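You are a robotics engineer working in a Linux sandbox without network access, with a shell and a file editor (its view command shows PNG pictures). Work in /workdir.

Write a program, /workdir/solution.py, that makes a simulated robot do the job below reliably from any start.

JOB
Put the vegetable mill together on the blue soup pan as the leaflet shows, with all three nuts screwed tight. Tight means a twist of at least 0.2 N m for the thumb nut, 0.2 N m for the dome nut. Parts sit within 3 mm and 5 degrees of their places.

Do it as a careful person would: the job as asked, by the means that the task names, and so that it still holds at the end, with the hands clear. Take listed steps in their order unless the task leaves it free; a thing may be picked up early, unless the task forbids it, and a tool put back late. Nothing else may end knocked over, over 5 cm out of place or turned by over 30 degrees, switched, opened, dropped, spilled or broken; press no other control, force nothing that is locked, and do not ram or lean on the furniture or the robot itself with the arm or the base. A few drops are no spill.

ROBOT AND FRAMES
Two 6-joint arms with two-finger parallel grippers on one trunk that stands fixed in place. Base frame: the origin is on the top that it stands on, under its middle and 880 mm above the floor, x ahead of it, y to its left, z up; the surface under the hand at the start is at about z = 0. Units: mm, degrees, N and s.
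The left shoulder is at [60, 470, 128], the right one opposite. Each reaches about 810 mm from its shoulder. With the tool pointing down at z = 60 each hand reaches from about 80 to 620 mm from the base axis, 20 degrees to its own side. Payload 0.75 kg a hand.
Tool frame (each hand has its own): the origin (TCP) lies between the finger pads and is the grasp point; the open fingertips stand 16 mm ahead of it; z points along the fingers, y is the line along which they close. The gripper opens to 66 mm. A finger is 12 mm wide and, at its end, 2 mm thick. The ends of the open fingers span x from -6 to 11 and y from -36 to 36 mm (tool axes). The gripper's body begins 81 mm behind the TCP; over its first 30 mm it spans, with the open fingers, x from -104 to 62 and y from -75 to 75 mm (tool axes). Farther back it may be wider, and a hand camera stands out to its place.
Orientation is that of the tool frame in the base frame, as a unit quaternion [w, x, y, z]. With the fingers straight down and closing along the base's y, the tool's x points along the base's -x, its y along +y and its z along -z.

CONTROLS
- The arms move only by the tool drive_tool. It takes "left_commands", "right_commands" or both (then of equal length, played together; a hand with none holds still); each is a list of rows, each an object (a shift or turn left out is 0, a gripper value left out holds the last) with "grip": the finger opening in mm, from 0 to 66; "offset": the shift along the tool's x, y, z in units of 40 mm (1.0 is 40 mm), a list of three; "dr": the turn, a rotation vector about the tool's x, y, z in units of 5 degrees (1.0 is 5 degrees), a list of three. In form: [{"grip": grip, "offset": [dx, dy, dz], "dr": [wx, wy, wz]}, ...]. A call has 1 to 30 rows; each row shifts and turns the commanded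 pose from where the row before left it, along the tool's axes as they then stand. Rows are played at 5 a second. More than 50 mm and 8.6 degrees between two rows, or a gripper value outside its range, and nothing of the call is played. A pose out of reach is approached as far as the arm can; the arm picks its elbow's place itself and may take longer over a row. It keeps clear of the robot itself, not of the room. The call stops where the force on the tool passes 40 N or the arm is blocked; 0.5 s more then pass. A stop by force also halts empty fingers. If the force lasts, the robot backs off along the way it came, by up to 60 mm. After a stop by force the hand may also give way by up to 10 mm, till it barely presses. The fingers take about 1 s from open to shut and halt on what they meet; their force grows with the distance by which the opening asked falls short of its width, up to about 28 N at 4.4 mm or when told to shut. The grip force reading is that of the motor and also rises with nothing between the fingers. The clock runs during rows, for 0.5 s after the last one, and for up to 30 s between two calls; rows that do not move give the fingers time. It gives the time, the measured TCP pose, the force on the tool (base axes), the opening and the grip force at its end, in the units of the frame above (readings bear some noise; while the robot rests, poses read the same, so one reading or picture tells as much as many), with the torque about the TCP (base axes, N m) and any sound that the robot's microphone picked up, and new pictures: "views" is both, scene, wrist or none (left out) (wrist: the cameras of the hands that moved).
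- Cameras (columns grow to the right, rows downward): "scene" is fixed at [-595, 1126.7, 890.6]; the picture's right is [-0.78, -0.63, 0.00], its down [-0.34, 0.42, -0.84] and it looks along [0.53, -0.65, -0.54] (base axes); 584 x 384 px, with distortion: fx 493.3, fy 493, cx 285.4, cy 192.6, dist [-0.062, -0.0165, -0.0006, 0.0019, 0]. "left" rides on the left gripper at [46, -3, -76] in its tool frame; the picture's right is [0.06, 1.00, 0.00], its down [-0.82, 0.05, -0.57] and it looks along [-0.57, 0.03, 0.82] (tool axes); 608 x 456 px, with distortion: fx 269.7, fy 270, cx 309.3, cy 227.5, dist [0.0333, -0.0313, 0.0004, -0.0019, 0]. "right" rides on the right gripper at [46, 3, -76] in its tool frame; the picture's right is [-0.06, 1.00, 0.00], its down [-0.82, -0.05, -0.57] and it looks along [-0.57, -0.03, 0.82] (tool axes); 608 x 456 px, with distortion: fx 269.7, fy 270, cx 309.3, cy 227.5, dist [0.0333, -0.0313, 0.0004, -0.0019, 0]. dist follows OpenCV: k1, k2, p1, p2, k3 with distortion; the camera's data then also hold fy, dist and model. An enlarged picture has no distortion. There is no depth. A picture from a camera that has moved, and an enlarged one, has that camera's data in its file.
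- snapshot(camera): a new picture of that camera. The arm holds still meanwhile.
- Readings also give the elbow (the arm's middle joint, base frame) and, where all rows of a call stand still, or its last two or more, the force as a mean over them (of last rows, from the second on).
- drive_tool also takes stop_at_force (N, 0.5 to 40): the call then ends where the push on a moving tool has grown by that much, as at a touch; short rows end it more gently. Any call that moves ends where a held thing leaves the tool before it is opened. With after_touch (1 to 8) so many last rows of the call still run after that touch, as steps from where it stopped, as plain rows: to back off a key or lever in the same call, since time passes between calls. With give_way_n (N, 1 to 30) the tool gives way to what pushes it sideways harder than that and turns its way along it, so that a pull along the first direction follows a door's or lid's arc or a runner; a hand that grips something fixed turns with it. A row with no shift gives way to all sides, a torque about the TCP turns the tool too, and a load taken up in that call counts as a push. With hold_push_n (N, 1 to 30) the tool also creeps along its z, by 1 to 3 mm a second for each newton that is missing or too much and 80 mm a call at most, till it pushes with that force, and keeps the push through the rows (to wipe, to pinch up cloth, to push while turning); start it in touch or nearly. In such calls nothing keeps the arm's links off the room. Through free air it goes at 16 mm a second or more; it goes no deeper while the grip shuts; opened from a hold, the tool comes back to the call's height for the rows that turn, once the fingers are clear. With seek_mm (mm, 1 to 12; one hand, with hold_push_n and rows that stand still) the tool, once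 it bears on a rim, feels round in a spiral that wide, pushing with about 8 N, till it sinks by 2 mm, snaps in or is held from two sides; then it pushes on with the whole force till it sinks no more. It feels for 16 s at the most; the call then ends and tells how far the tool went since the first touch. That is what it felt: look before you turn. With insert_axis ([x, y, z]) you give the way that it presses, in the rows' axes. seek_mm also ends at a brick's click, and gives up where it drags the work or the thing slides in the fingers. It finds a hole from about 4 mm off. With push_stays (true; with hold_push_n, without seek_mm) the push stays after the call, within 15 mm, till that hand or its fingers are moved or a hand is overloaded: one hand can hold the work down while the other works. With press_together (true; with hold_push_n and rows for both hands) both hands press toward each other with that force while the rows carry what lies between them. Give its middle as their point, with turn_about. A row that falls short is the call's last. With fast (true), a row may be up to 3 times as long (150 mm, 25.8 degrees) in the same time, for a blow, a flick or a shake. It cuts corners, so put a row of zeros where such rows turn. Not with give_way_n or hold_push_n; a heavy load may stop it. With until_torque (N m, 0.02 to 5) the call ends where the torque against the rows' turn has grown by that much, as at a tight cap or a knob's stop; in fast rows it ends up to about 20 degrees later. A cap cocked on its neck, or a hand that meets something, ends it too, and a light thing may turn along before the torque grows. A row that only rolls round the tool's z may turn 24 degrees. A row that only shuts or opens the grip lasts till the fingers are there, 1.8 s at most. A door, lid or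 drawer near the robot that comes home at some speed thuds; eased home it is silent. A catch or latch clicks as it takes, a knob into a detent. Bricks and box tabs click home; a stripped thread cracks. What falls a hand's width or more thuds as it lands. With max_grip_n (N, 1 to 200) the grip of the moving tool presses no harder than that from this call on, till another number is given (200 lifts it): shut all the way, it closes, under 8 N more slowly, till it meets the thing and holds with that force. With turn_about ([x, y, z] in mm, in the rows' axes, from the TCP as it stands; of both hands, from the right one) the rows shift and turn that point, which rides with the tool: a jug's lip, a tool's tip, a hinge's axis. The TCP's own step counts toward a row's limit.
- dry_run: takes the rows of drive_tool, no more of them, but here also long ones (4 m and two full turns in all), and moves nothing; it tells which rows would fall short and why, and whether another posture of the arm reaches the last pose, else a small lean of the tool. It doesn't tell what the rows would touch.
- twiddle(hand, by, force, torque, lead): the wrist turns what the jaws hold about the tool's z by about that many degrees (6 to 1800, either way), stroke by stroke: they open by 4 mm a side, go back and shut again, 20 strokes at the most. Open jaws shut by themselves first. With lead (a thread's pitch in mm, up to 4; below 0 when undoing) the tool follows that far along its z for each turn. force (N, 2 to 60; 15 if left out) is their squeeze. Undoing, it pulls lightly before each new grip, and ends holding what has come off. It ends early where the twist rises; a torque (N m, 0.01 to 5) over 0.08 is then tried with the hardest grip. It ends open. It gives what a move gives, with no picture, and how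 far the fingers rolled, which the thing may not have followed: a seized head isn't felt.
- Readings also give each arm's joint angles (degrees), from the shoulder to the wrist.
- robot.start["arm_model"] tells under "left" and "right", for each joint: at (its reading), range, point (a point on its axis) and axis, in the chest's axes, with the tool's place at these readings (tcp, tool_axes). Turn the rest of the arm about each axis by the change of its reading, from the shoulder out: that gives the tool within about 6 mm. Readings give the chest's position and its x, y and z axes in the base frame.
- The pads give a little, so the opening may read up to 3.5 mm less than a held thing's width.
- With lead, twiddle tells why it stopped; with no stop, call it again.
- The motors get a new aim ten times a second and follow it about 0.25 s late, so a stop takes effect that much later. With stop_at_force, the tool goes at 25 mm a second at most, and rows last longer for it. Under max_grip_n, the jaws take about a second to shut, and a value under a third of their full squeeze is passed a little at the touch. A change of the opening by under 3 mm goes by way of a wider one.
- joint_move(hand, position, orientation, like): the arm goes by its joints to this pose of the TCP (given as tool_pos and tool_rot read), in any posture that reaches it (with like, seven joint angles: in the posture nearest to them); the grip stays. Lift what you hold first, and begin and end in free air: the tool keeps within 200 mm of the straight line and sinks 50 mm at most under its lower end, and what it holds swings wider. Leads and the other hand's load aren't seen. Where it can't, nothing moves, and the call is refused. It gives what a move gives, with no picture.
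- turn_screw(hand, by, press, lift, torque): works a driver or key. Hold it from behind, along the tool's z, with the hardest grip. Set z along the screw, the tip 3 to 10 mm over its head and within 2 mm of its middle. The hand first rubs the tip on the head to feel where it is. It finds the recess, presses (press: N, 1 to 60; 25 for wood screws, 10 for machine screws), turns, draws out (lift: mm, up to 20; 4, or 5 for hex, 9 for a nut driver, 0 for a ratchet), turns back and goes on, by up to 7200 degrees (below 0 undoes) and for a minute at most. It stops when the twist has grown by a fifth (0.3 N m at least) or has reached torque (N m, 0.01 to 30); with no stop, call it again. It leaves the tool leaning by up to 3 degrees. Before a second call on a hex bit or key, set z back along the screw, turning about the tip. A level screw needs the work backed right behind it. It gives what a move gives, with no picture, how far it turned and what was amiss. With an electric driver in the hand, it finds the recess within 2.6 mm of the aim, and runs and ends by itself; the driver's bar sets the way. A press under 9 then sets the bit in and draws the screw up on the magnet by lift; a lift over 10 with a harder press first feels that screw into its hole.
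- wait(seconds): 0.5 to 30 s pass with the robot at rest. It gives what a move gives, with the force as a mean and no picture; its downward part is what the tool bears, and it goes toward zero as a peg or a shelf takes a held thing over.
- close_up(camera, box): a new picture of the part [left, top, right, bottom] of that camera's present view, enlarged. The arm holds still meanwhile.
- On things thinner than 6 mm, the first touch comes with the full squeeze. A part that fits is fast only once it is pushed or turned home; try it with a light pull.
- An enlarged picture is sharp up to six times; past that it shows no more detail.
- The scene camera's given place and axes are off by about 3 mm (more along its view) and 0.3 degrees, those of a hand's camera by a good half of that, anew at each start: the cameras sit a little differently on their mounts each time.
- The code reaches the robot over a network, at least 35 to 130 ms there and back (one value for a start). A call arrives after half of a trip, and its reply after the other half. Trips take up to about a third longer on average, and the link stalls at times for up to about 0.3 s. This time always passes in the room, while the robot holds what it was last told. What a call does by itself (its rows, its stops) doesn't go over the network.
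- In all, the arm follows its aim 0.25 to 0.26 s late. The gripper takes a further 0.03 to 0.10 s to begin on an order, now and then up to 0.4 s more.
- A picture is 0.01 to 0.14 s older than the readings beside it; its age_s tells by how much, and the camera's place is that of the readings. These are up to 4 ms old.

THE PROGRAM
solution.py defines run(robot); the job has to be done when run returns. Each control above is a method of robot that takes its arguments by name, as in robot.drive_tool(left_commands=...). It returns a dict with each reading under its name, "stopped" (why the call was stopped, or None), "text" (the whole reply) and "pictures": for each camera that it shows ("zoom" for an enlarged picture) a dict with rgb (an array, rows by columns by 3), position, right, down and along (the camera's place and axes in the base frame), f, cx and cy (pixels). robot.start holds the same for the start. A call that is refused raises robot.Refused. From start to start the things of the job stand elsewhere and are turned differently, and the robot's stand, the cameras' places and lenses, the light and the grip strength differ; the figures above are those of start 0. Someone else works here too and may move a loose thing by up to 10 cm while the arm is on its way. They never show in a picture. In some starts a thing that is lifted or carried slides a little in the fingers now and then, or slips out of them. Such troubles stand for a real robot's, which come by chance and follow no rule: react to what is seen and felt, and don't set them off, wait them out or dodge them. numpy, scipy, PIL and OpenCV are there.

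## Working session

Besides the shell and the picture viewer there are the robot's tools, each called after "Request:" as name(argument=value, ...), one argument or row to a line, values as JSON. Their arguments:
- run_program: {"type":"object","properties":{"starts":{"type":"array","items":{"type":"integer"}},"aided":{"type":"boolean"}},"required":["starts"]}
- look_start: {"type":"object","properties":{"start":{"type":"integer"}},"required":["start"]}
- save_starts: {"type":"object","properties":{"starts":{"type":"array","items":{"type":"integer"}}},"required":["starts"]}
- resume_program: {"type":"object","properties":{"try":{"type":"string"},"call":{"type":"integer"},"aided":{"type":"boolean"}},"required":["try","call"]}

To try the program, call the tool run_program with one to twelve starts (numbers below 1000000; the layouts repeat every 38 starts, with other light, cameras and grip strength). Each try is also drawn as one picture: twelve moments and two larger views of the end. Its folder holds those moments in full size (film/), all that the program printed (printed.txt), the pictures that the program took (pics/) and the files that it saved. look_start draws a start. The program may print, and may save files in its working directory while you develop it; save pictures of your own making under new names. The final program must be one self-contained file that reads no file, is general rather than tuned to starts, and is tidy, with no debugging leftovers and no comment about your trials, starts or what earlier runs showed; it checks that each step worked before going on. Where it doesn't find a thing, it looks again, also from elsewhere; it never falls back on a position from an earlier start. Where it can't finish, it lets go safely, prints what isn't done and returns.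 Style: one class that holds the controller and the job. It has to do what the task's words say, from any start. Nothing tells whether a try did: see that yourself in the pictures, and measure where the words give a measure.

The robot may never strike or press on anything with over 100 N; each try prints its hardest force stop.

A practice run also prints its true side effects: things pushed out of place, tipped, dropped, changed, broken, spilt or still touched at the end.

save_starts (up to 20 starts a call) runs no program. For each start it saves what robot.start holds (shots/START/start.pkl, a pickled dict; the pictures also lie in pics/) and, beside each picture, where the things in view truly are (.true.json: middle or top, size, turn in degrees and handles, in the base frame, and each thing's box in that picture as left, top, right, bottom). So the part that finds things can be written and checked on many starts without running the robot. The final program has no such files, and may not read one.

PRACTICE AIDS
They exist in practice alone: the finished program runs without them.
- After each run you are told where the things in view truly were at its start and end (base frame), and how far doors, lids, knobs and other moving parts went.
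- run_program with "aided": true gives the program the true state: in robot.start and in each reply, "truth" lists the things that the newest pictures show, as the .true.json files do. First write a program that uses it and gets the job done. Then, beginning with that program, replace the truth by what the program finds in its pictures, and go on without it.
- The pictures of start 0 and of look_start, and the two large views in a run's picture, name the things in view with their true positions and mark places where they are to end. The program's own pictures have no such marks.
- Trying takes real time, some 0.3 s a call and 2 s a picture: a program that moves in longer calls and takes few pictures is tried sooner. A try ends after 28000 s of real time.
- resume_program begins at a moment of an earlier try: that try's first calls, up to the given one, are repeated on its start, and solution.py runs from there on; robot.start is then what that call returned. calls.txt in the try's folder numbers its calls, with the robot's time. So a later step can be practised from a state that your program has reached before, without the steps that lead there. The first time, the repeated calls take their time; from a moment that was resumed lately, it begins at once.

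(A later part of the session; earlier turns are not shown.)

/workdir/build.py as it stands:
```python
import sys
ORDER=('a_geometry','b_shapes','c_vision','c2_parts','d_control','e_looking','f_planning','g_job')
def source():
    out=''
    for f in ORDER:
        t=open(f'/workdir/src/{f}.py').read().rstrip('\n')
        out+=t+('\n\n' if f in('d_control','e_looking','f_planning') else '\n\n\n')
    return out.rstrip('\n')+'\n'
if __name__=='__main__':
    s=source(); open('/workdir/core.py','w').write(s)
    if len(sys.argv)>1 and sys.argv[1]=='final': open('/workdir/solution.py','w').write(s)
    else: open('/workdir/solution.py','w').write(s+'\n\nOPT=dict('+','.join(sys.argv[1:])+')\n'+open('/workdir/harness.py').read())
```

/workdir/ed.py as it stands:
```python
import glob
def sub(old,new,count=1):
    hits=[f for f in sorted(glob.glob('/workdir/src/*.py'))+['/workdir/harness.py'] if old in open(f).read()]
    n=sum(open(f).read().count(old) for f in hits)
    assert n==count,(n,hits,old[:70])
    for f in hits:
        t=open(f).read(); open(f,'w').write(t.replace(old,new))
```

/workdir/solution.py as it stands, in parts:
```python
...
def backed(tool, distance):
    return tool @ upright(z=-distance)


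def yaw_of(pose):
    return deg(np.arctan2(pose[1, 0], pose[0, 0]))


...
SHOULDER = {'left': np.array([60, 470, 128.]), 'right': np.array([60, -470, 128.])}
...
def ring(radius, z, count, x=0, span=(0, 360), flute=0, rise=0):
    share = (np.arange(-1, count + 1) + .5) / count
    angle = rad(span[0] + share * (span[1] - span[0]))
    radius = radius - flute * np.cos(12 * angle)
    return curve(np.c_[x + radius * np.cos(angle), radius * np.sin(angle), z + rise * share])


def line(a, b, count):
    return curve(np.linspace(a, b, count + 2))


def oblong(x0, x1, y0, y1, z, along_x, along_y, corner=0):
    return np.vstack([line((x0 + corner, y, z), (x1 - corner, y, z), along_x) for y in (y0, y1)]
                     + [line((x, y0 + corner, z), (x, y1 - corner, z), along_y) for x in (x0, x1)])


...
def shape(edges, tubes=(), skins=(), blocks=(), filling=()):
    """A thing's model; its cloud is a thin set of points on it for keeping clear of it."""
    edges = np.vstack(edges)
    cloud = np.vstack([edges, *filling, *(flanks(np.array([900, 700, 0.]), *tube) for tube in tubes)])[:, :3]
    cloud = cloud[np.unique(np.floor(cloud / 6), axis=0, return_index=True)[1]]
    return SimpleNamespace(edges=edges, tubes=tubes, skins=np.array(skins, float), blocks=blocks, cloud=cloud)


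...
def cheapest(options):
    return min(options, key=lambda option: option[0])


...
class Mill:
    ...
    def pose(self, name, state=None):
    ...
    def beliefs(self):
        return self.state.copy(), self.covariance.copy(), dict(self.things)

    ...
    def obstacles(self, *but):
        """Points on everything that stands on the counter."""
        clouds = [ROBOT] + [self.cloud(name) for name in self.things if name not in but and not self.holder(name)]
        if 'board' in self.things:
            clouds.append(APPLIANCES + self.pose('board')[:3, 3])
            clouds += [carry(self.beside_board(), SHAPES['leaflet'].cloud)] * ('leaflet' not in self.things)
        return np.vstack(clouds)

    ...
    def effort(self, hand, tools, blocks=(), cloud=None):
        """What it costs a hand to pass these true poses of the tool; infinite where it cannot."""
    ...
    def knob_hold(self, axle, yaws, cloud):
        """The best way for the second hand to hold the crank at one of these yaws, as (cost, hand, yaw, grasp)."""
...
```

```bash
cd /workdir; cat src/a_geometry.py; sed -n 1,109p src/b_shapes.py; sed -n '1,/^def looks/p' src/c_vision.py; cat > /tmp/unused.py <<'E'
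import ast,re,collections
src=open('/workdir/core.py').read(); t=ast.parse(src)
defs=[n.name for n in ast.walk(t) if isinstance(n,(ast.FunctionDef,ast.ClassDef))]
for n in t.body:
    if isinstance(n,ast.Assign):
        defs+=[x.id for tg in n.targets for x in ast.walk(tg) if isinstance(x,ast.Name)]
    if isinstance(n,(ast.Import,ast.ImportFrom)): defs+=[a.asname or a.name for a in n.names]
for d in set(defs):
    if len(re.findall(r'\b'+d+r'\b',src))<2: print('unused',d)
for f in ast.walk(t):
    if isinstance(f,ast.FunctionDef):
        st={x.id for x in ast.walk(f) if isinstance(x,ast.Name) and isinstance(x.ctx,ast.Store)}|{a.arg for a in f.args.args}
        ld={x.id for x in ast.walk(f) if isinstance(x,ast.Name) and isinstance(x.ctx,ast.Load)}
        if st-ld-{'_','self'}: print(f.name,st-ld-{'_','self'})
import builtins
glob=set(defs)|set(dir(builtins))
for f in t.body:
    st={x.id for x in ast.walk(f) if isinstance(x,ast.Name) and isinstance(x.ctx,ast.Store)}|{a.arg for a in ast.walk(f) if isinstance(a,ast.arg)}|{h.name for h in ast.walk(f) if isinstance(h,ast.ExceptHandler)}
    for x in ast.walk(f):
        if isinstance(x,ast.Name) and isinstance(x.ctx,ast.Load) and x.id not in st|glob: print('undefined',x.id,x.lineno)
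meth={n.name for n in ast.walk(t) if isinstance(n,ast.FunctionDef)}|{x.attr for x in ast.walk(t) if isinstance(x,ast.Attribute) and isinstance(x.ctx,ast.Store)}
for x in ast.walk(t):
    if isinstance(x,ast.Attribute) and isinstance(x.value,ast.Name) and x.value.id=='self' and x.attr not in meth: print('no attr',x.attr,x.lineno)
E
python3 /tmp/unused.py
```

```text
"""Put the vegetable mill together on the soup pan.

The hand cameras find the parts by colour and fit their outlines. One Kalman filter holds the poses of all
parts together with the errors of both arms, so every picture improves both. Each part is picked, looked at in
the fingers, lowered by feel and checked on its seat; what one hand cannot bring all the way is handed over
by way of the counter. Lengths are in mm; poses are 4 x 4 matrices.
"""
import copy
from itertools import product, takewhile
from types import SimpleNamespace

import cv2
import numpy as np
from numpy import degrees as deg, radians as rad
from numpy.linalg import inv, norm
from scipy.spatial import ConvexHull, KDTree
from scipy.spatial.transform import Rotation


# ---------------------------------------------------------------- poses

def ry(angle):
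    c, s = np.cos(angle), np.sin(angle)
    return np.array([[c, 0, s], [0, 1, 0], [-s, 0, c]])


def rz(angle):
    c, s = np.cos(angle), np.sin(angle)
    return np.array([[c, -s, 0], [s, c, 0], [0, 0, 1]])


def frame(position=(0, 0, 0), rotation=np.eye(3)):
    pose = np.eye(4)
    pose[:3, :3], pose[:3, 3] = rotation, position
    return pose


def upright(x=0, y=0, z=0, yaw=0):
    return frame((x, y, z), rz(rad(yaw)))


def step(change):
    """The pose of a shift and a rotation vector."""
    return frame(change[:3], cv2.Rodrigues(np.array(change[3:], float))[0])


def gap(a, b):
    """The step that leads from pose a to pose b, in a's axes."""
    return np.r_[(b[:3, 3] - a[:3, 3]) @ a[:3, :3], Rotation.from_matrix(a[:3, :3].T @ b[:3, :3]).as_rotvec()]


def carry(pose, points):
    return np.asarray(points, float) @ pose[:3, :3].T + pose[:3, 3]


def lifted(pose, height):
    return upright(z=height) @ pose


def backed(tool, distance):
    return tool @ upright(z=-distance)


def yaw_of(pose):
    return deg(np.arctan2(pose[1, 0], pose[0, 0]))


def level(pose):
    """The pose as seen from above: on the counter and without its tilt."""
    return upright(*pose[:2, 3], 0, yaw_of(pose))


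def wrapped(angle, period=360):
    return (angle + period / 2) % period - period / 2


def spread(across, height, tilt, yaw):
    """Standard deviations of a pose, from mm and degrees."""
    return np.r_[across, across, height, rad([tilt, tilt, yaw])]


# ---------------------------------------------------------------- arms

SHOULDER = {'left': np.array([60, 470, 128.]), 'right': np.array([60, -470, 128.])}
OTHER = {'left': 'right', 'right': 'left'}
UPPER_ARM, FOREARM, HAND_LENGTH, ELBOW_CRANK = 305.94, 300., 200., np.arctan2(60, 300)
JOINT_MIN, JOINT_MAX = rad([-170, -100, 20, -170, 5, -172]), rad([170, 68, 174, 170, 123, 172])
JOINT_STIFFNESS = np.array([75, 76, 145, 32, 38, 14.])
JOINT_STICTION = rad([.15, 1., .52, .16, .28, .15])
LEVERS = np.array([550, 550, 400, 250, 250, 120])
DOWN = frame(rotation=np.diag([-1., 1, -1]))


def elbow_at(hand, joints):
    return SHOULDER[hand] + rz(joints[0]) @ ry(joints[1] + ELBOW_CRANK)[:, 2] * UPPER_ARM


def forward(hand, joints):
    forearm = rz(joints[0]) @ ry(joints[1] + joints[2])
    tool = forearm @ rz(joints[3]) @ ry(joints[4]) @ rz(joints[5])
    return frame(elbow_at(hand, joints) + forearm[:, 2] * FOREARM + tool[:, 2] * HAND_LENGTH, tool)


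def jacobian(hand, joints):
    tool, elbow, base = forward(hand, joints), elbow_at(hand, joints), rz(joints[0])
    forearm = base @ ry(joints[1] + joints[2])
    axes = np.array([base[:, 2], base[:, 1], base[:, 1], forearm[:, 2], forearm @ rz(joints[3])[:, 1], tool[:3, 2]])
    pivots = np.array([SHOULDER[hand]] * 2 + [elbow] + [elbow + forearm[:, 2] * FOREARM] * 3)
    return np.c_[np.cross(axes, tool[:3, 3] - pivots), axes].T


def to_wrist(hand, tool):
    return tool[:3, 3] - tool[:3, 2] * HAND_LENGTH - SHOULDER[hand]


def inverse(hand, tool):
    wrist = to_wrist(hand, tool)
    swing, length = np.arctan2(wrist[1], wrist[0]), norm(wrist)
    bend = np.arccos(np.clip((length ** 2 - UPPER_ARM ** 2 - FOREARM ** 2) / (2 * UPPER_ARM * FOREARM), -1, 1))
    lean = np.arccos(wrist[2] / length) - np.arctan2(FOREARM * np.sin(bend), UPPER_ARM + FOREARM * np.cos(bend))
    rest = (rz(swing) @ ry(lean + bend)).T @ tool[:3, :3]
    return np.array([swing, lean - ELBOW_CRANK, bend + ELBOW_CRANK, np.arctan2(rest[1, 2], rest[0, 2]),
                     np.arccos(np.clip(rest[2, 2], -1, 1)), np.arctan2(rest[2, 1], -rest[2, 0])])


def strain(hand, tool):
    """What a tool pose costs the arm: 0 at ease, more near its limits, infinite beyond them."""
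    length = norm(to_wrist(hand, tool))
    if not 150 < length < 602.5:
        return np.inf
    joints = inverse(hand, tool)
    spare = deg(np.minimum(joints - JOINT_MIN, JOINT_MAX - joints))[[0, 1, 3, 4, 5]].min()
    return np.inf if spare < 7 else (max(0, length - 560, 240 - length) / 22) ** 2 + (max(0, 20 - spare) / 10) ** 2


def raised(hand, joints, height):
    """The posture with the tool lifted to that height, drawn in where the arm is too short for it."""
    tool = forward(hand, joints)
    wrist = to_wrist(hand, tool)
    high = wrist + [0, 0, max(0, height - tool[2, 3])]
    high[:2] *= min(1, np.sqrt(max(max(585, norm(wrist)) ** 2 - high[2] ** 2, 1e4)) / norm(high[:2]))
    return np.clip(inverse(hand, frame(high - wrist) @ tool), JOINT_MIN, JOINT_MAX)


def through(postures, pace):
    """Postures along a chain of them, so close that no part of the hand moves much more than pace."""
    path = []
    for a, b in zip(postures, postures[1:]):
        count = int(np.ceil((np.abs(b - a) * LEVERS).max() / pace - .01))
        path += list(np.linspace(a, b, count + 1)[1:])
    return path or [postures[-1]]


def read_pose(reply, hand):
    return frame(reply[hand + '_tool_pos'], Rotation.from_quat(np.roll(reply[hand + '_tool_rot'], -1)).as_matrix())


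# ---------------------------------------------------------------- shapes
# An edge is an array of points with their tangents. A tube (end, radius, end, radius, samples) shows two edges
# that depend on the eye. Skins (cone bands) and blocks (convex, as planes) hide what lies behind them.

def curve(points):
    tangents = points[2:] - points[:-2]
    return np.c_[points[1:-1], tangents / norm(tangents, axis=1, keepdims=True)]


def ring(radius, z, count, x=0, span=(0, 360), flute=0, rise=0):
    share = (np.arange(-1, count + 1) + .5) / count
    angle = rad(span[0] + share * (span[1] - span[0]))
    radius = radius - flute * np.cos(12 * angle)
    return curve(np.c_[x + radius * np.cos(angle), radius * np.sin(angle), z + rise * share])


def line(a, b, count):
    return curve(np.linspace(a, b, count + 2))


def oblong(x0, x1, y0, y1, z, along_x, along_y, corner=0):
    return np.vstack([line((x0 + corner, y, z), (x1 - corner, y, z), along_x) for y in (y0, y1)]
                     + [line((x, y0 + corner, z), (x, y1 - corner, z), along_y) for x in (x0, x1)])


def post(r0, z0, r1, z1, count, x=0):
    return (x, 0, z0), r0, (x, 0, z1), r1, count


def flanks(eye, a, ra, b, rb, count):
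    a, b = np.array(a, float), np.array(b, float)
    axis = (b - a) / norm(b - a)
    height = (eye - a) @ axis
    out = eye - a - height * axis
    cosine = (ra + (rb - ra) * height / norm(b - a)) / (norm(out) + 1e-6)
    if abs(cosine) > .95:
        return np.zeros((0, 6))
    sides = [(cosine * out + s * np.sqrt(1 - cosine ** 2) * np.cross(axis, out)) / norm(out) for s in (1, -1)]
    return np.vstack([line(a + ra * side, b + rb * side, count) for side in sides])


def lathe(*profile, x=0):
    return [(x, *a, b[0], b[1] + 1e-3) for a, b in zip(profile, profile[1:])]


def box(x0, x1, y0, y1, z0, z1, shrink=.3):
    return np.c_[np.r_[-np.eye(3), np.eye(3)], np.array([-x0, -y0, -z0, x1, y1, z1]) - shrink]


def hull(points, grow=0):
    planes = ConvexHull(points).equations
    return np.c_[planes[:, :3], grow - planes[:, 3]]


def shape(edges, tubes=(), skins=(), blocks=(), filling=()):
    """A thing's model; its cloud is a thin set of points on it for keeping clear of it."""
    edges = np.vstack(edges)
    cloud = np.vstack([edges, *filling, *(flanks(np.array([900, 700, 0.]), *tube) for tube in tubes)])[:, :3]
    cloud = cloud[np.unique(np.floor(cloud / 6), axis=0, return_index=True)[1]]
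    return SimpleNamespace(edges=edges, tubes=tubes, skins=np.array(skins, float), blocks=blocks, cloud=cloud)


def hidden(points, eye, model):
    """Which points the model hides from the eye."""
    distance = norm(eye - points, axis=1, keepdims=True)
    ray = (eye - points) / distance
    points, result = points + ray, np.zeros(len(points), bool)
    with np.errstate(all='ignore'):
        if len(model.skins):
            centre, r0, z0, r1, z1 = model.skins.T
            x, y, z = points[:, :1] - centre, points[:, 1:2], points[:, 2:] - z0
            radius, growth = r0 + (r1 - r0) / (z1 - z0) * z, (r1 - r0) / (z1 - z0) * ray[:, 2:]
            a = ray[:, :1] ** 2 + ray[:, 1:2] ** 2 - growth ** 2
            b = x * ray[:, :1] + y * ray[:, 1:2] - radius * growth
            root = np.sqrt(b * b - a * (x * x + y * y - radius ** 2))
            for way in ((root - b) / a, (-root - b) / a):
                share = (z + way * ray[:, 2:]) / (z1 - z0)
                result |= ((way > 0) & (way < distance) & (share >= 0) & (share <= 1)).any(1)
        for planes in model.blocks:
            slope = ray @ planes[:, :3].T
            way = (planes[:, 3] - points @ planes[:, :3].T) / slope
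            enter, leave = np.where(slope < 0, way, 0).max(1), np.where(slope >= 0, way, 1e9).min(1)
            result |= np.maximum(enter, 0) < np.minimum(leave, distance[:, 0])
    return result


def fingers(opening):
    """The fingers as the hand's camera sees them, in the tool frame."""
    edges, blocks = [], []
    for side in (1, -1):
        tip = np.array([(7.3, .2, 16.5), (-1.4, 0, 16.5), (-22, 5, -52), (7.3, 2, 16.5), (19, 22, -40),
                        (19, 4, -37), (-22, 24, -55), (-25, 6, -60)])
        root = np.array([(x, y, z) for y in (3.5, 27)
                         for x, z in ((19, -36), (25, -40), (27, -47), (20, -58), (-20, -60), (-20, -75), (10, -75))])
        tip, root = [(points + [0, opening / 2, 0]) * [1, side, 1] for points in (tip, root)]
        edges += [line(tip[0], tip[1], 6), line(tip[1], tip[2], 24), line(tip[3], .3 * tip[3] + .7 * tip[4], 16)]
        blocks += [hull(tip, 2), hull(root, 1.7)]
    return shape(edges, blocks=blocks)


def gripper(opening):
    """The room that the gripper takes, as blocks in the tool frame."""
    finger = np.array([(x, opening / 2 + y, z) for z, xs, thick in ((16, (-4, 9), 2.5), (-45, (-22, 27), 25),
                                                                    (-81, (-22, 22), 28))
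                       for x in xs for y in (0, thick)])
    return [hull(finger), hull(finger * [1, -1, 1]), box(-30, 30, -75, 75, -110, -81), box(30, 64, -14, 14, -97, -73),
            box(-104, -30, -24, 24, -140, -81), box(-35, 35, -35, 35, -235, -110)]


# ---------------------------------------------------------------- pictures

def camera_pose(picture):
    u, _, v = np.linalg.svd(np.array([picture['right'], picture['down'], picture['along']], float).T)
    return frame(picture['position'], u @ v)


def view_of(picture, hand, opening):
    """A picture with its lens, made ready for finding edges."""
    rgb = picture['rgb'].astype(np.float32)
    return SimpleNamespace(
        hand=hand, rgb=rgb, size=np.array(rgb.shape[1::-1]), smooth=cv2.GaussianBlur(np.sqrt(rgb + 12) * 22, (0, 0), .7),
        focal=np.array([picture['f'], picture.get('fy', picture['f'])]), centre=np.array([picture['cx'], picture['cy']]),
        lens=picture.get('dist', np.zeros(5)), fingers=fingers(opening), fields={}, colours=None, fits={})


def pixels(view, points):
    """Where points, given in the camera's axes, lie in the picture."""
    depth = np.maximum(points[..., 2], 1)
    x, y = points[..., 0] / depth, points[..., 1] / depth
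    square, (k1, k2, p1, p2, k3) = np.minimum(x * x + y * y, 2.4), view.lens
    gain = 1 + square * (k1 + square * (k2 + square * k3))
    return view.centre + view.focal * np.stack([x * gain + 2 * p1 * x * y + p2 * (square + 2 * x * x),
                                                y * gain + 2 * p2 * x * y + p1 * (square + 2 * y * y)], -1)


def in_picture(view, points):
    spots = pixels(view, points)
    return (points[..., 2] > 20) & (spots > 4).all(-1) & (spots < view.size - 5).all(-1)


def edge_field(view, blur):
    """The direction of the picture's edges, as a blurred field of doubled angles."""
    if blur not in view.fields:
        gx, gy = cv2.Sobel(view.smooth, -1, 1, 0, scale=1 / 8), cv2.Sobel(view.smooth, -1, 0, 1, scale=1 / 8)
        xx, yy, xy = (gx * gx).sum(2), (gy * gy).sum(2), (gx * gy).sum(2)
        view.fields[blur] = cv2.GaussianBlur(np.dstack([xx - yy, 2 * xy]) / (xx + yy + 100)[..., None], (0, 0), blur)
    return view.fields[blur]


def edges_across(view, spots, normals, reach, count=5):
    """Offsets and strengths (0 to 1) of the strongest edges along each normal."""
    offsets = np.arange(-reach - 2, reach + 2.1, .5)
    profile = 0
    for aside in (-1.5, 0, 1.5):
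        grid = ((spots + aside * normals[:, ::-1] * [-1, 1])[:, None] + offsets[:, None] * normals[:, None]).astype('f4')
        profile += cv2.remap(view.smooth, grid, None, cv2.INTER_CUBIC, borderMode=cv2.BORDER_REPLICATE) / 3
    slope = norm(profile[:, 2:] - profile[:, :-2], axis=2)
    a, b, c = slope[:, :-2], slope[:, 1:-1], slope[:, 2:]
    peaks = np.where((b > a) & (b >= c), b * b / (b * b + 64), 0)
    places = offsets[2:-2] + .25 * (a - c) / np.minimum(a - 2 * b + c, -1e-6)
    best = np.argsort(-peaks, 1)[:, :count]
    return np.take_along_axis(places, best, 1), np.take_along_axis(peaks, best, 1)


def fit_outline(view, pose, covariance, outline, rng):
    """Lay a thing's outline on the picture's edges, from its expected pose in the camera's axes.

    The search runs over steps in units of the prior: at random first, then by weighted least squares. It gives
    the share of the outline that lies on edges, and what the picture tells of the pose in information form."""
    values, vectors = np.linalg.eigh(covariance)
    unit = vectors * np.sqrt(np.maximum(values, 1e-12))

    def sampled(guess, most):
        there = pose @ step(unit @ guess)
        samples = outline(there)
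        samples = samples[rng.permutation(len(samples))[:most]]
        if len(samples) < 10:
            return None
        points, spots = samples[:, :3], pixels(view, carry(there, samples[:, :3]))
        flow = np.stack([(pixels(view, carry(there, points + .05 * axis)) - spots) / .05 for axis in np.eye(3)], -1)
        normals = np.einsum('nij,nj->ni', flow, samples[:, 3:])[:, ::-1] * [1, -1]
        normals /= norm(normals, axis=1, keepdims=True) + 1e-9
        turn, half = step(unit @ guess)[:3, :3], step(unit @ guess / 2)[:3, :3]
        flow = np.concatenate([flow @ turn.T, np.cross(points[:, None], flow) @ half.T], 2) @ unit
        return SimpleNamespace(spots=spots, normals=normals, across=np.einsum('ni,nij->nj', normals, flow),
                               slack=np.hypot(.6, .2 * view.focal[0] / carry(there, points)[:, 2]), guess=guess)

    def scatter(count, size):
        return rng.normal(size=(count, 6)) @ np.linalg.cholesky(inv(4 * np.eye(6) + 4 * motion / size ** 2)).T

    def climb(guesses, score, sizes):
        for size in sizes:
            best = guesses[np.argsort(.01 * (guesses ** 2).sum(1) - score(guesses, size))[:30]]
            guesses = np.vstack([best, best[rng.integers(0, 30, 450)] + scatter(450, 1.3 * size)])
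        return guesses[0]

    def on_field(guesses, size):
        spots = np.rint(s.spots + (guesses @ s.across.T)[..., None] * s.normals).astype(int).clip(0, view.size - 1)
        doubled = np.c_[s.normals[:, 0] ** 2 - s.normals[:, 1] ** 2, 2 * s.normals.prod(1)]
        return (edge_field(view, size)[spots[..., 1], spots[..., 0]] * doubled).sum(2).mean(1) * 2 * size

    def on_edges(guesses, size):
        grid = np.arange(-reach - 3, reach + 3.1, .25)
        table = (strengths[..., None] * np.exp(-((offsets[..., None] - grid) / size) ** 2 / 2)).max(1)
        cells = np.rint(((guesses - s.guess) @ s.across.T - grid[0]) * 4).astype(int).clip(0, len(grid) - 1)
        return table[np.arange(len(table)), cells].mean(1)

    if not (s := sampled(np.zeros(6), 220)):
        return None
    motion = 2 * s.across.T @ s.across / len(s.spots)
    width = np.sqrt(np.trace(motion))
    guesses = np.vstack([s.guess, 1.2 * rng.normal(size=(int(np.clip(200 * width, 1200, 5000)), 6))])
    if width > 4:
        sizes = [size for size in (8, 6, 6, 4, 4, 3, 3, 2, 2) if size < max(width / 1.5, 2.1)]
        if not (s := sampled(climb(guesses, on_field, sizes), 220)):
            return None
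        guesses = np.vstack([s.guess, s.guess + scatter(1200, 6)])
    reach = int(np.clip(2.5 * width, 4, 9) + s.slack.mean())
    offsets, strengths = edges_across(view, s.spots, s.normals, reach)
    if not (s := sampled(climb(guesses, on_edges, s.slack.mean() * np.array([2, 1.6, 1.3, 1, 1, 1])), 1000)):
        return None
    offsets, strengths = edges_across(view, s.spots, s.normals, int(3 * s.slack.mean() + 2), 4)
    guess = change = s.guess * 0
    for _ in range(8):
        guess = guess + 1.3 * change
        misses = offsets - (s.across @ guess)[:, None]
        hits = strengths * np.exp(-(misses / s.slack[:, None]) ** 2 / 2)
        weights = hits / (hits.sum(1, keepdims=True) + .15) / s.slack[:, None] ** 2 * min(2, 6 / np.sqrt(len(hits)))
        information, pull = (s.across.T * weights.sum(1)) @ s.across, s.across.T @ (weights * misses).sum(1)
        change = np.linalg.solve(information + np.eye(6), pull - s.guess - guess)
    guess, back = s.guess + guess, inv(unit)
    return SimpleNamespace(information=back.T @ information @ back, vector=back.T @ (pull + information @ guess),
                           quality=hits.max(1).mean(), count=len(hits), surprise=norm(guess), width=width)


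def colour_maps(view, mask):
    """How far each pixel is of each colour, from -1 to 1, and 0 where the fingers hide the view."""
    red, green, blue = np.log(cv2.GaussianBlur(view.rgb, (0, 0), 1) + 8).transpose(2, 0, 1)
    light = np.log(view.rgb.mean(2) + 8)
    grain = np.sqrt(cv2.GaussianBlur((light - cv2.GaussianBlur(light, (0, 0), 2)) ** 2, (0, 0), 2.5))
    cool = (.28 - red + blue) / .16
    brown = red - 1.3 * green
    wood = np.median(brown[(cool < 0) & (mask > 0)]) if ((cool < 0) & (mask > 0)).any() else 0
    maps = {'red': (red - green - .7 * (green - blue) - .2) / .15,
            'blue': cv2.dilate((blue - red - .04) / .16, np.ones((5, 5))),
            'grey': np.minimum(np.minimum(cool, (red - blue + .35) / .1), (green - 4.4) / .2),
            'black': np.minimum(cool + .5, (5.05 - red) / .25), 'brown': (brown - wood - .08) / .08,
            'brass': (green - blue - .5 * (red - green) - .42) / .15, 'dotted': (grain - .05) / .03}
    return {'any': mask, **{name: np.clip(values, -1, 1) * mask for name, values in maps.items()}}


def dots(xs, ys, z):
    return np.array([(x, y, z) for x in np.atleast_1d(xs) for y in np.atleast_1d(ys)], float)


def circle(radius, z, count=16, **more):
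    return ring(radius, z, count, **more)[:, :3]


def looks(turns, agrees, *cues, period=360, size=20, rest=(.5, .5)):
unused __init__
free_hands {'arm'}
```

```bash
cd /workdir; cat > /tmp/e55.py <<'E'
from ed import sub
sub('''        [ring(10.8, 25.5, 24), ring(5.5, 78.4, 16), ring(2.1, 100.5, 6), ring(56, 3.6, 70, span=(-90, -360), rise=20.8),
         line((0, -12, 22), (0, -56, 3.2), 36), line((12, 0, 24.2), (56, 0, 24.4), 36), oblong(-3.7, 3.7, -3.7, 3.7, 89, 5, 5)]
''','''        [ring(10.8, 25.5, 24), ring(5.5, 78.4, 16), ring(2.1, 100.5, 6), ring(56, 3.6, 70, span=(-90, -360), rise=20.8),
         line((0, -12, 22), (0, -56, 3.2), 36), line((12, 0, 24.2), (56, 0, 24.4), 36),
         oblong(-3.7, 3.7, -3.7, 3.7, 89, 5, 5)]
''')
sub('''    'spring': shape([ring(radius, z, count, rise=4.75) for radius, z, count in ((8.35, 35.25, 36), (6.95, 35.25, 30), (8.4, 0, 48))],
''','''    'spring': shape([ring(8.35, 35.25, 36, rise=4.75), ring(6.95, 35.25, 30, rise=4.75), ring(8.4, 0, 48, rise=4.75)],
''')
sub('''            best = max(best, (quality - .04 * slack - .06 * bool(swing), quality, self.beliefs()), key=lambda entry: entry[0])
''','''            score = quality - .04 * slack - .06 * bool(swing)
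            best = max(best, (score, quality, self.beliefs()), key=lambda entry: entry[0])
''')
sub('''                best = cheapest([best, (bias + self.effort(hand, [tool, backed(tool, 50)], blocks, cloud), hand, yaw, grasp)])
''','''                cost = bias + self.effort(hand, [tool, backed(tool, 50)], blocks, cloud)
                best = cheapest([best, (cost, hand, yaw, grasp)])
''')
sub('''        cost, hand, _, grasp = self.knob_hold(self.pose('paddle')[:3, 3], [yaw_of(self.pose('crank'))], self.obstacles('crank'))
''','''        yaws = [yaw_of(self.pose('crank'))]
        cost, hand, _, grasp = self.knob_hold(self.pose('paddle')[:3, 3], yaws, self.obstacles('crank'))
''')
sub('''        for hand, arm in sorted(self.arms.items(), key=lambda entry: entry[1].post is not None):
            load = self.load(hand)''','''        for hand in sorted(SHOULDER, key=lambda hand: self.arms[hand].post is not None):
            load = self.load(hand)''')
sub('''            except RuntimeError as trouble:
                print(''','''            except (RuntimeError, LookupError, ValueError) as trouble:
                print(''')
sub('''        A held part may also have swung round the line between the pads."""''','''        A held part may also have swung between the pads, and a fallen bar may lean."""''')
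E
PYTHONPATH=. python3 /tmp/e55.py; python3 build.py final; python3 /tmp/unused.py; awk 'length>125{print FILENAME": "FNR": "length}' solution.py; python3 rp.py 050_start180 365 | head -2; python3 rp.py 050_start153 240,327 2>&1 | tail -3; cp -r src src_053; cp solution.py sol_053.py; grep -c "" solution.py; grep -n "open(\|^class \|^def run" solution.py
```

```text
unused __init__
365   survey 365 r boar:65 dome:75 nut1:64 nut2:82 *bar:100
365      cmp bar est-true (-2.2 2.2 10.3) yaw 0 tilt 54.9/56 true (285 -125 9) 22.0
327   look 327 l bowl:71 leaf:60 padd:69 cran:66 *bar:78 dome:53
327      cmp bar est-true (-4.6 4.5 0.3) yaw 1 tilt 0.3/0 true (330 176 147) 96.0
[]
1964
674:class Mill:
1963:def run(robot):
Exception ignored on flushing sys.stdout:
BrokenPipeError: [Errno 32] Broken pipe
```

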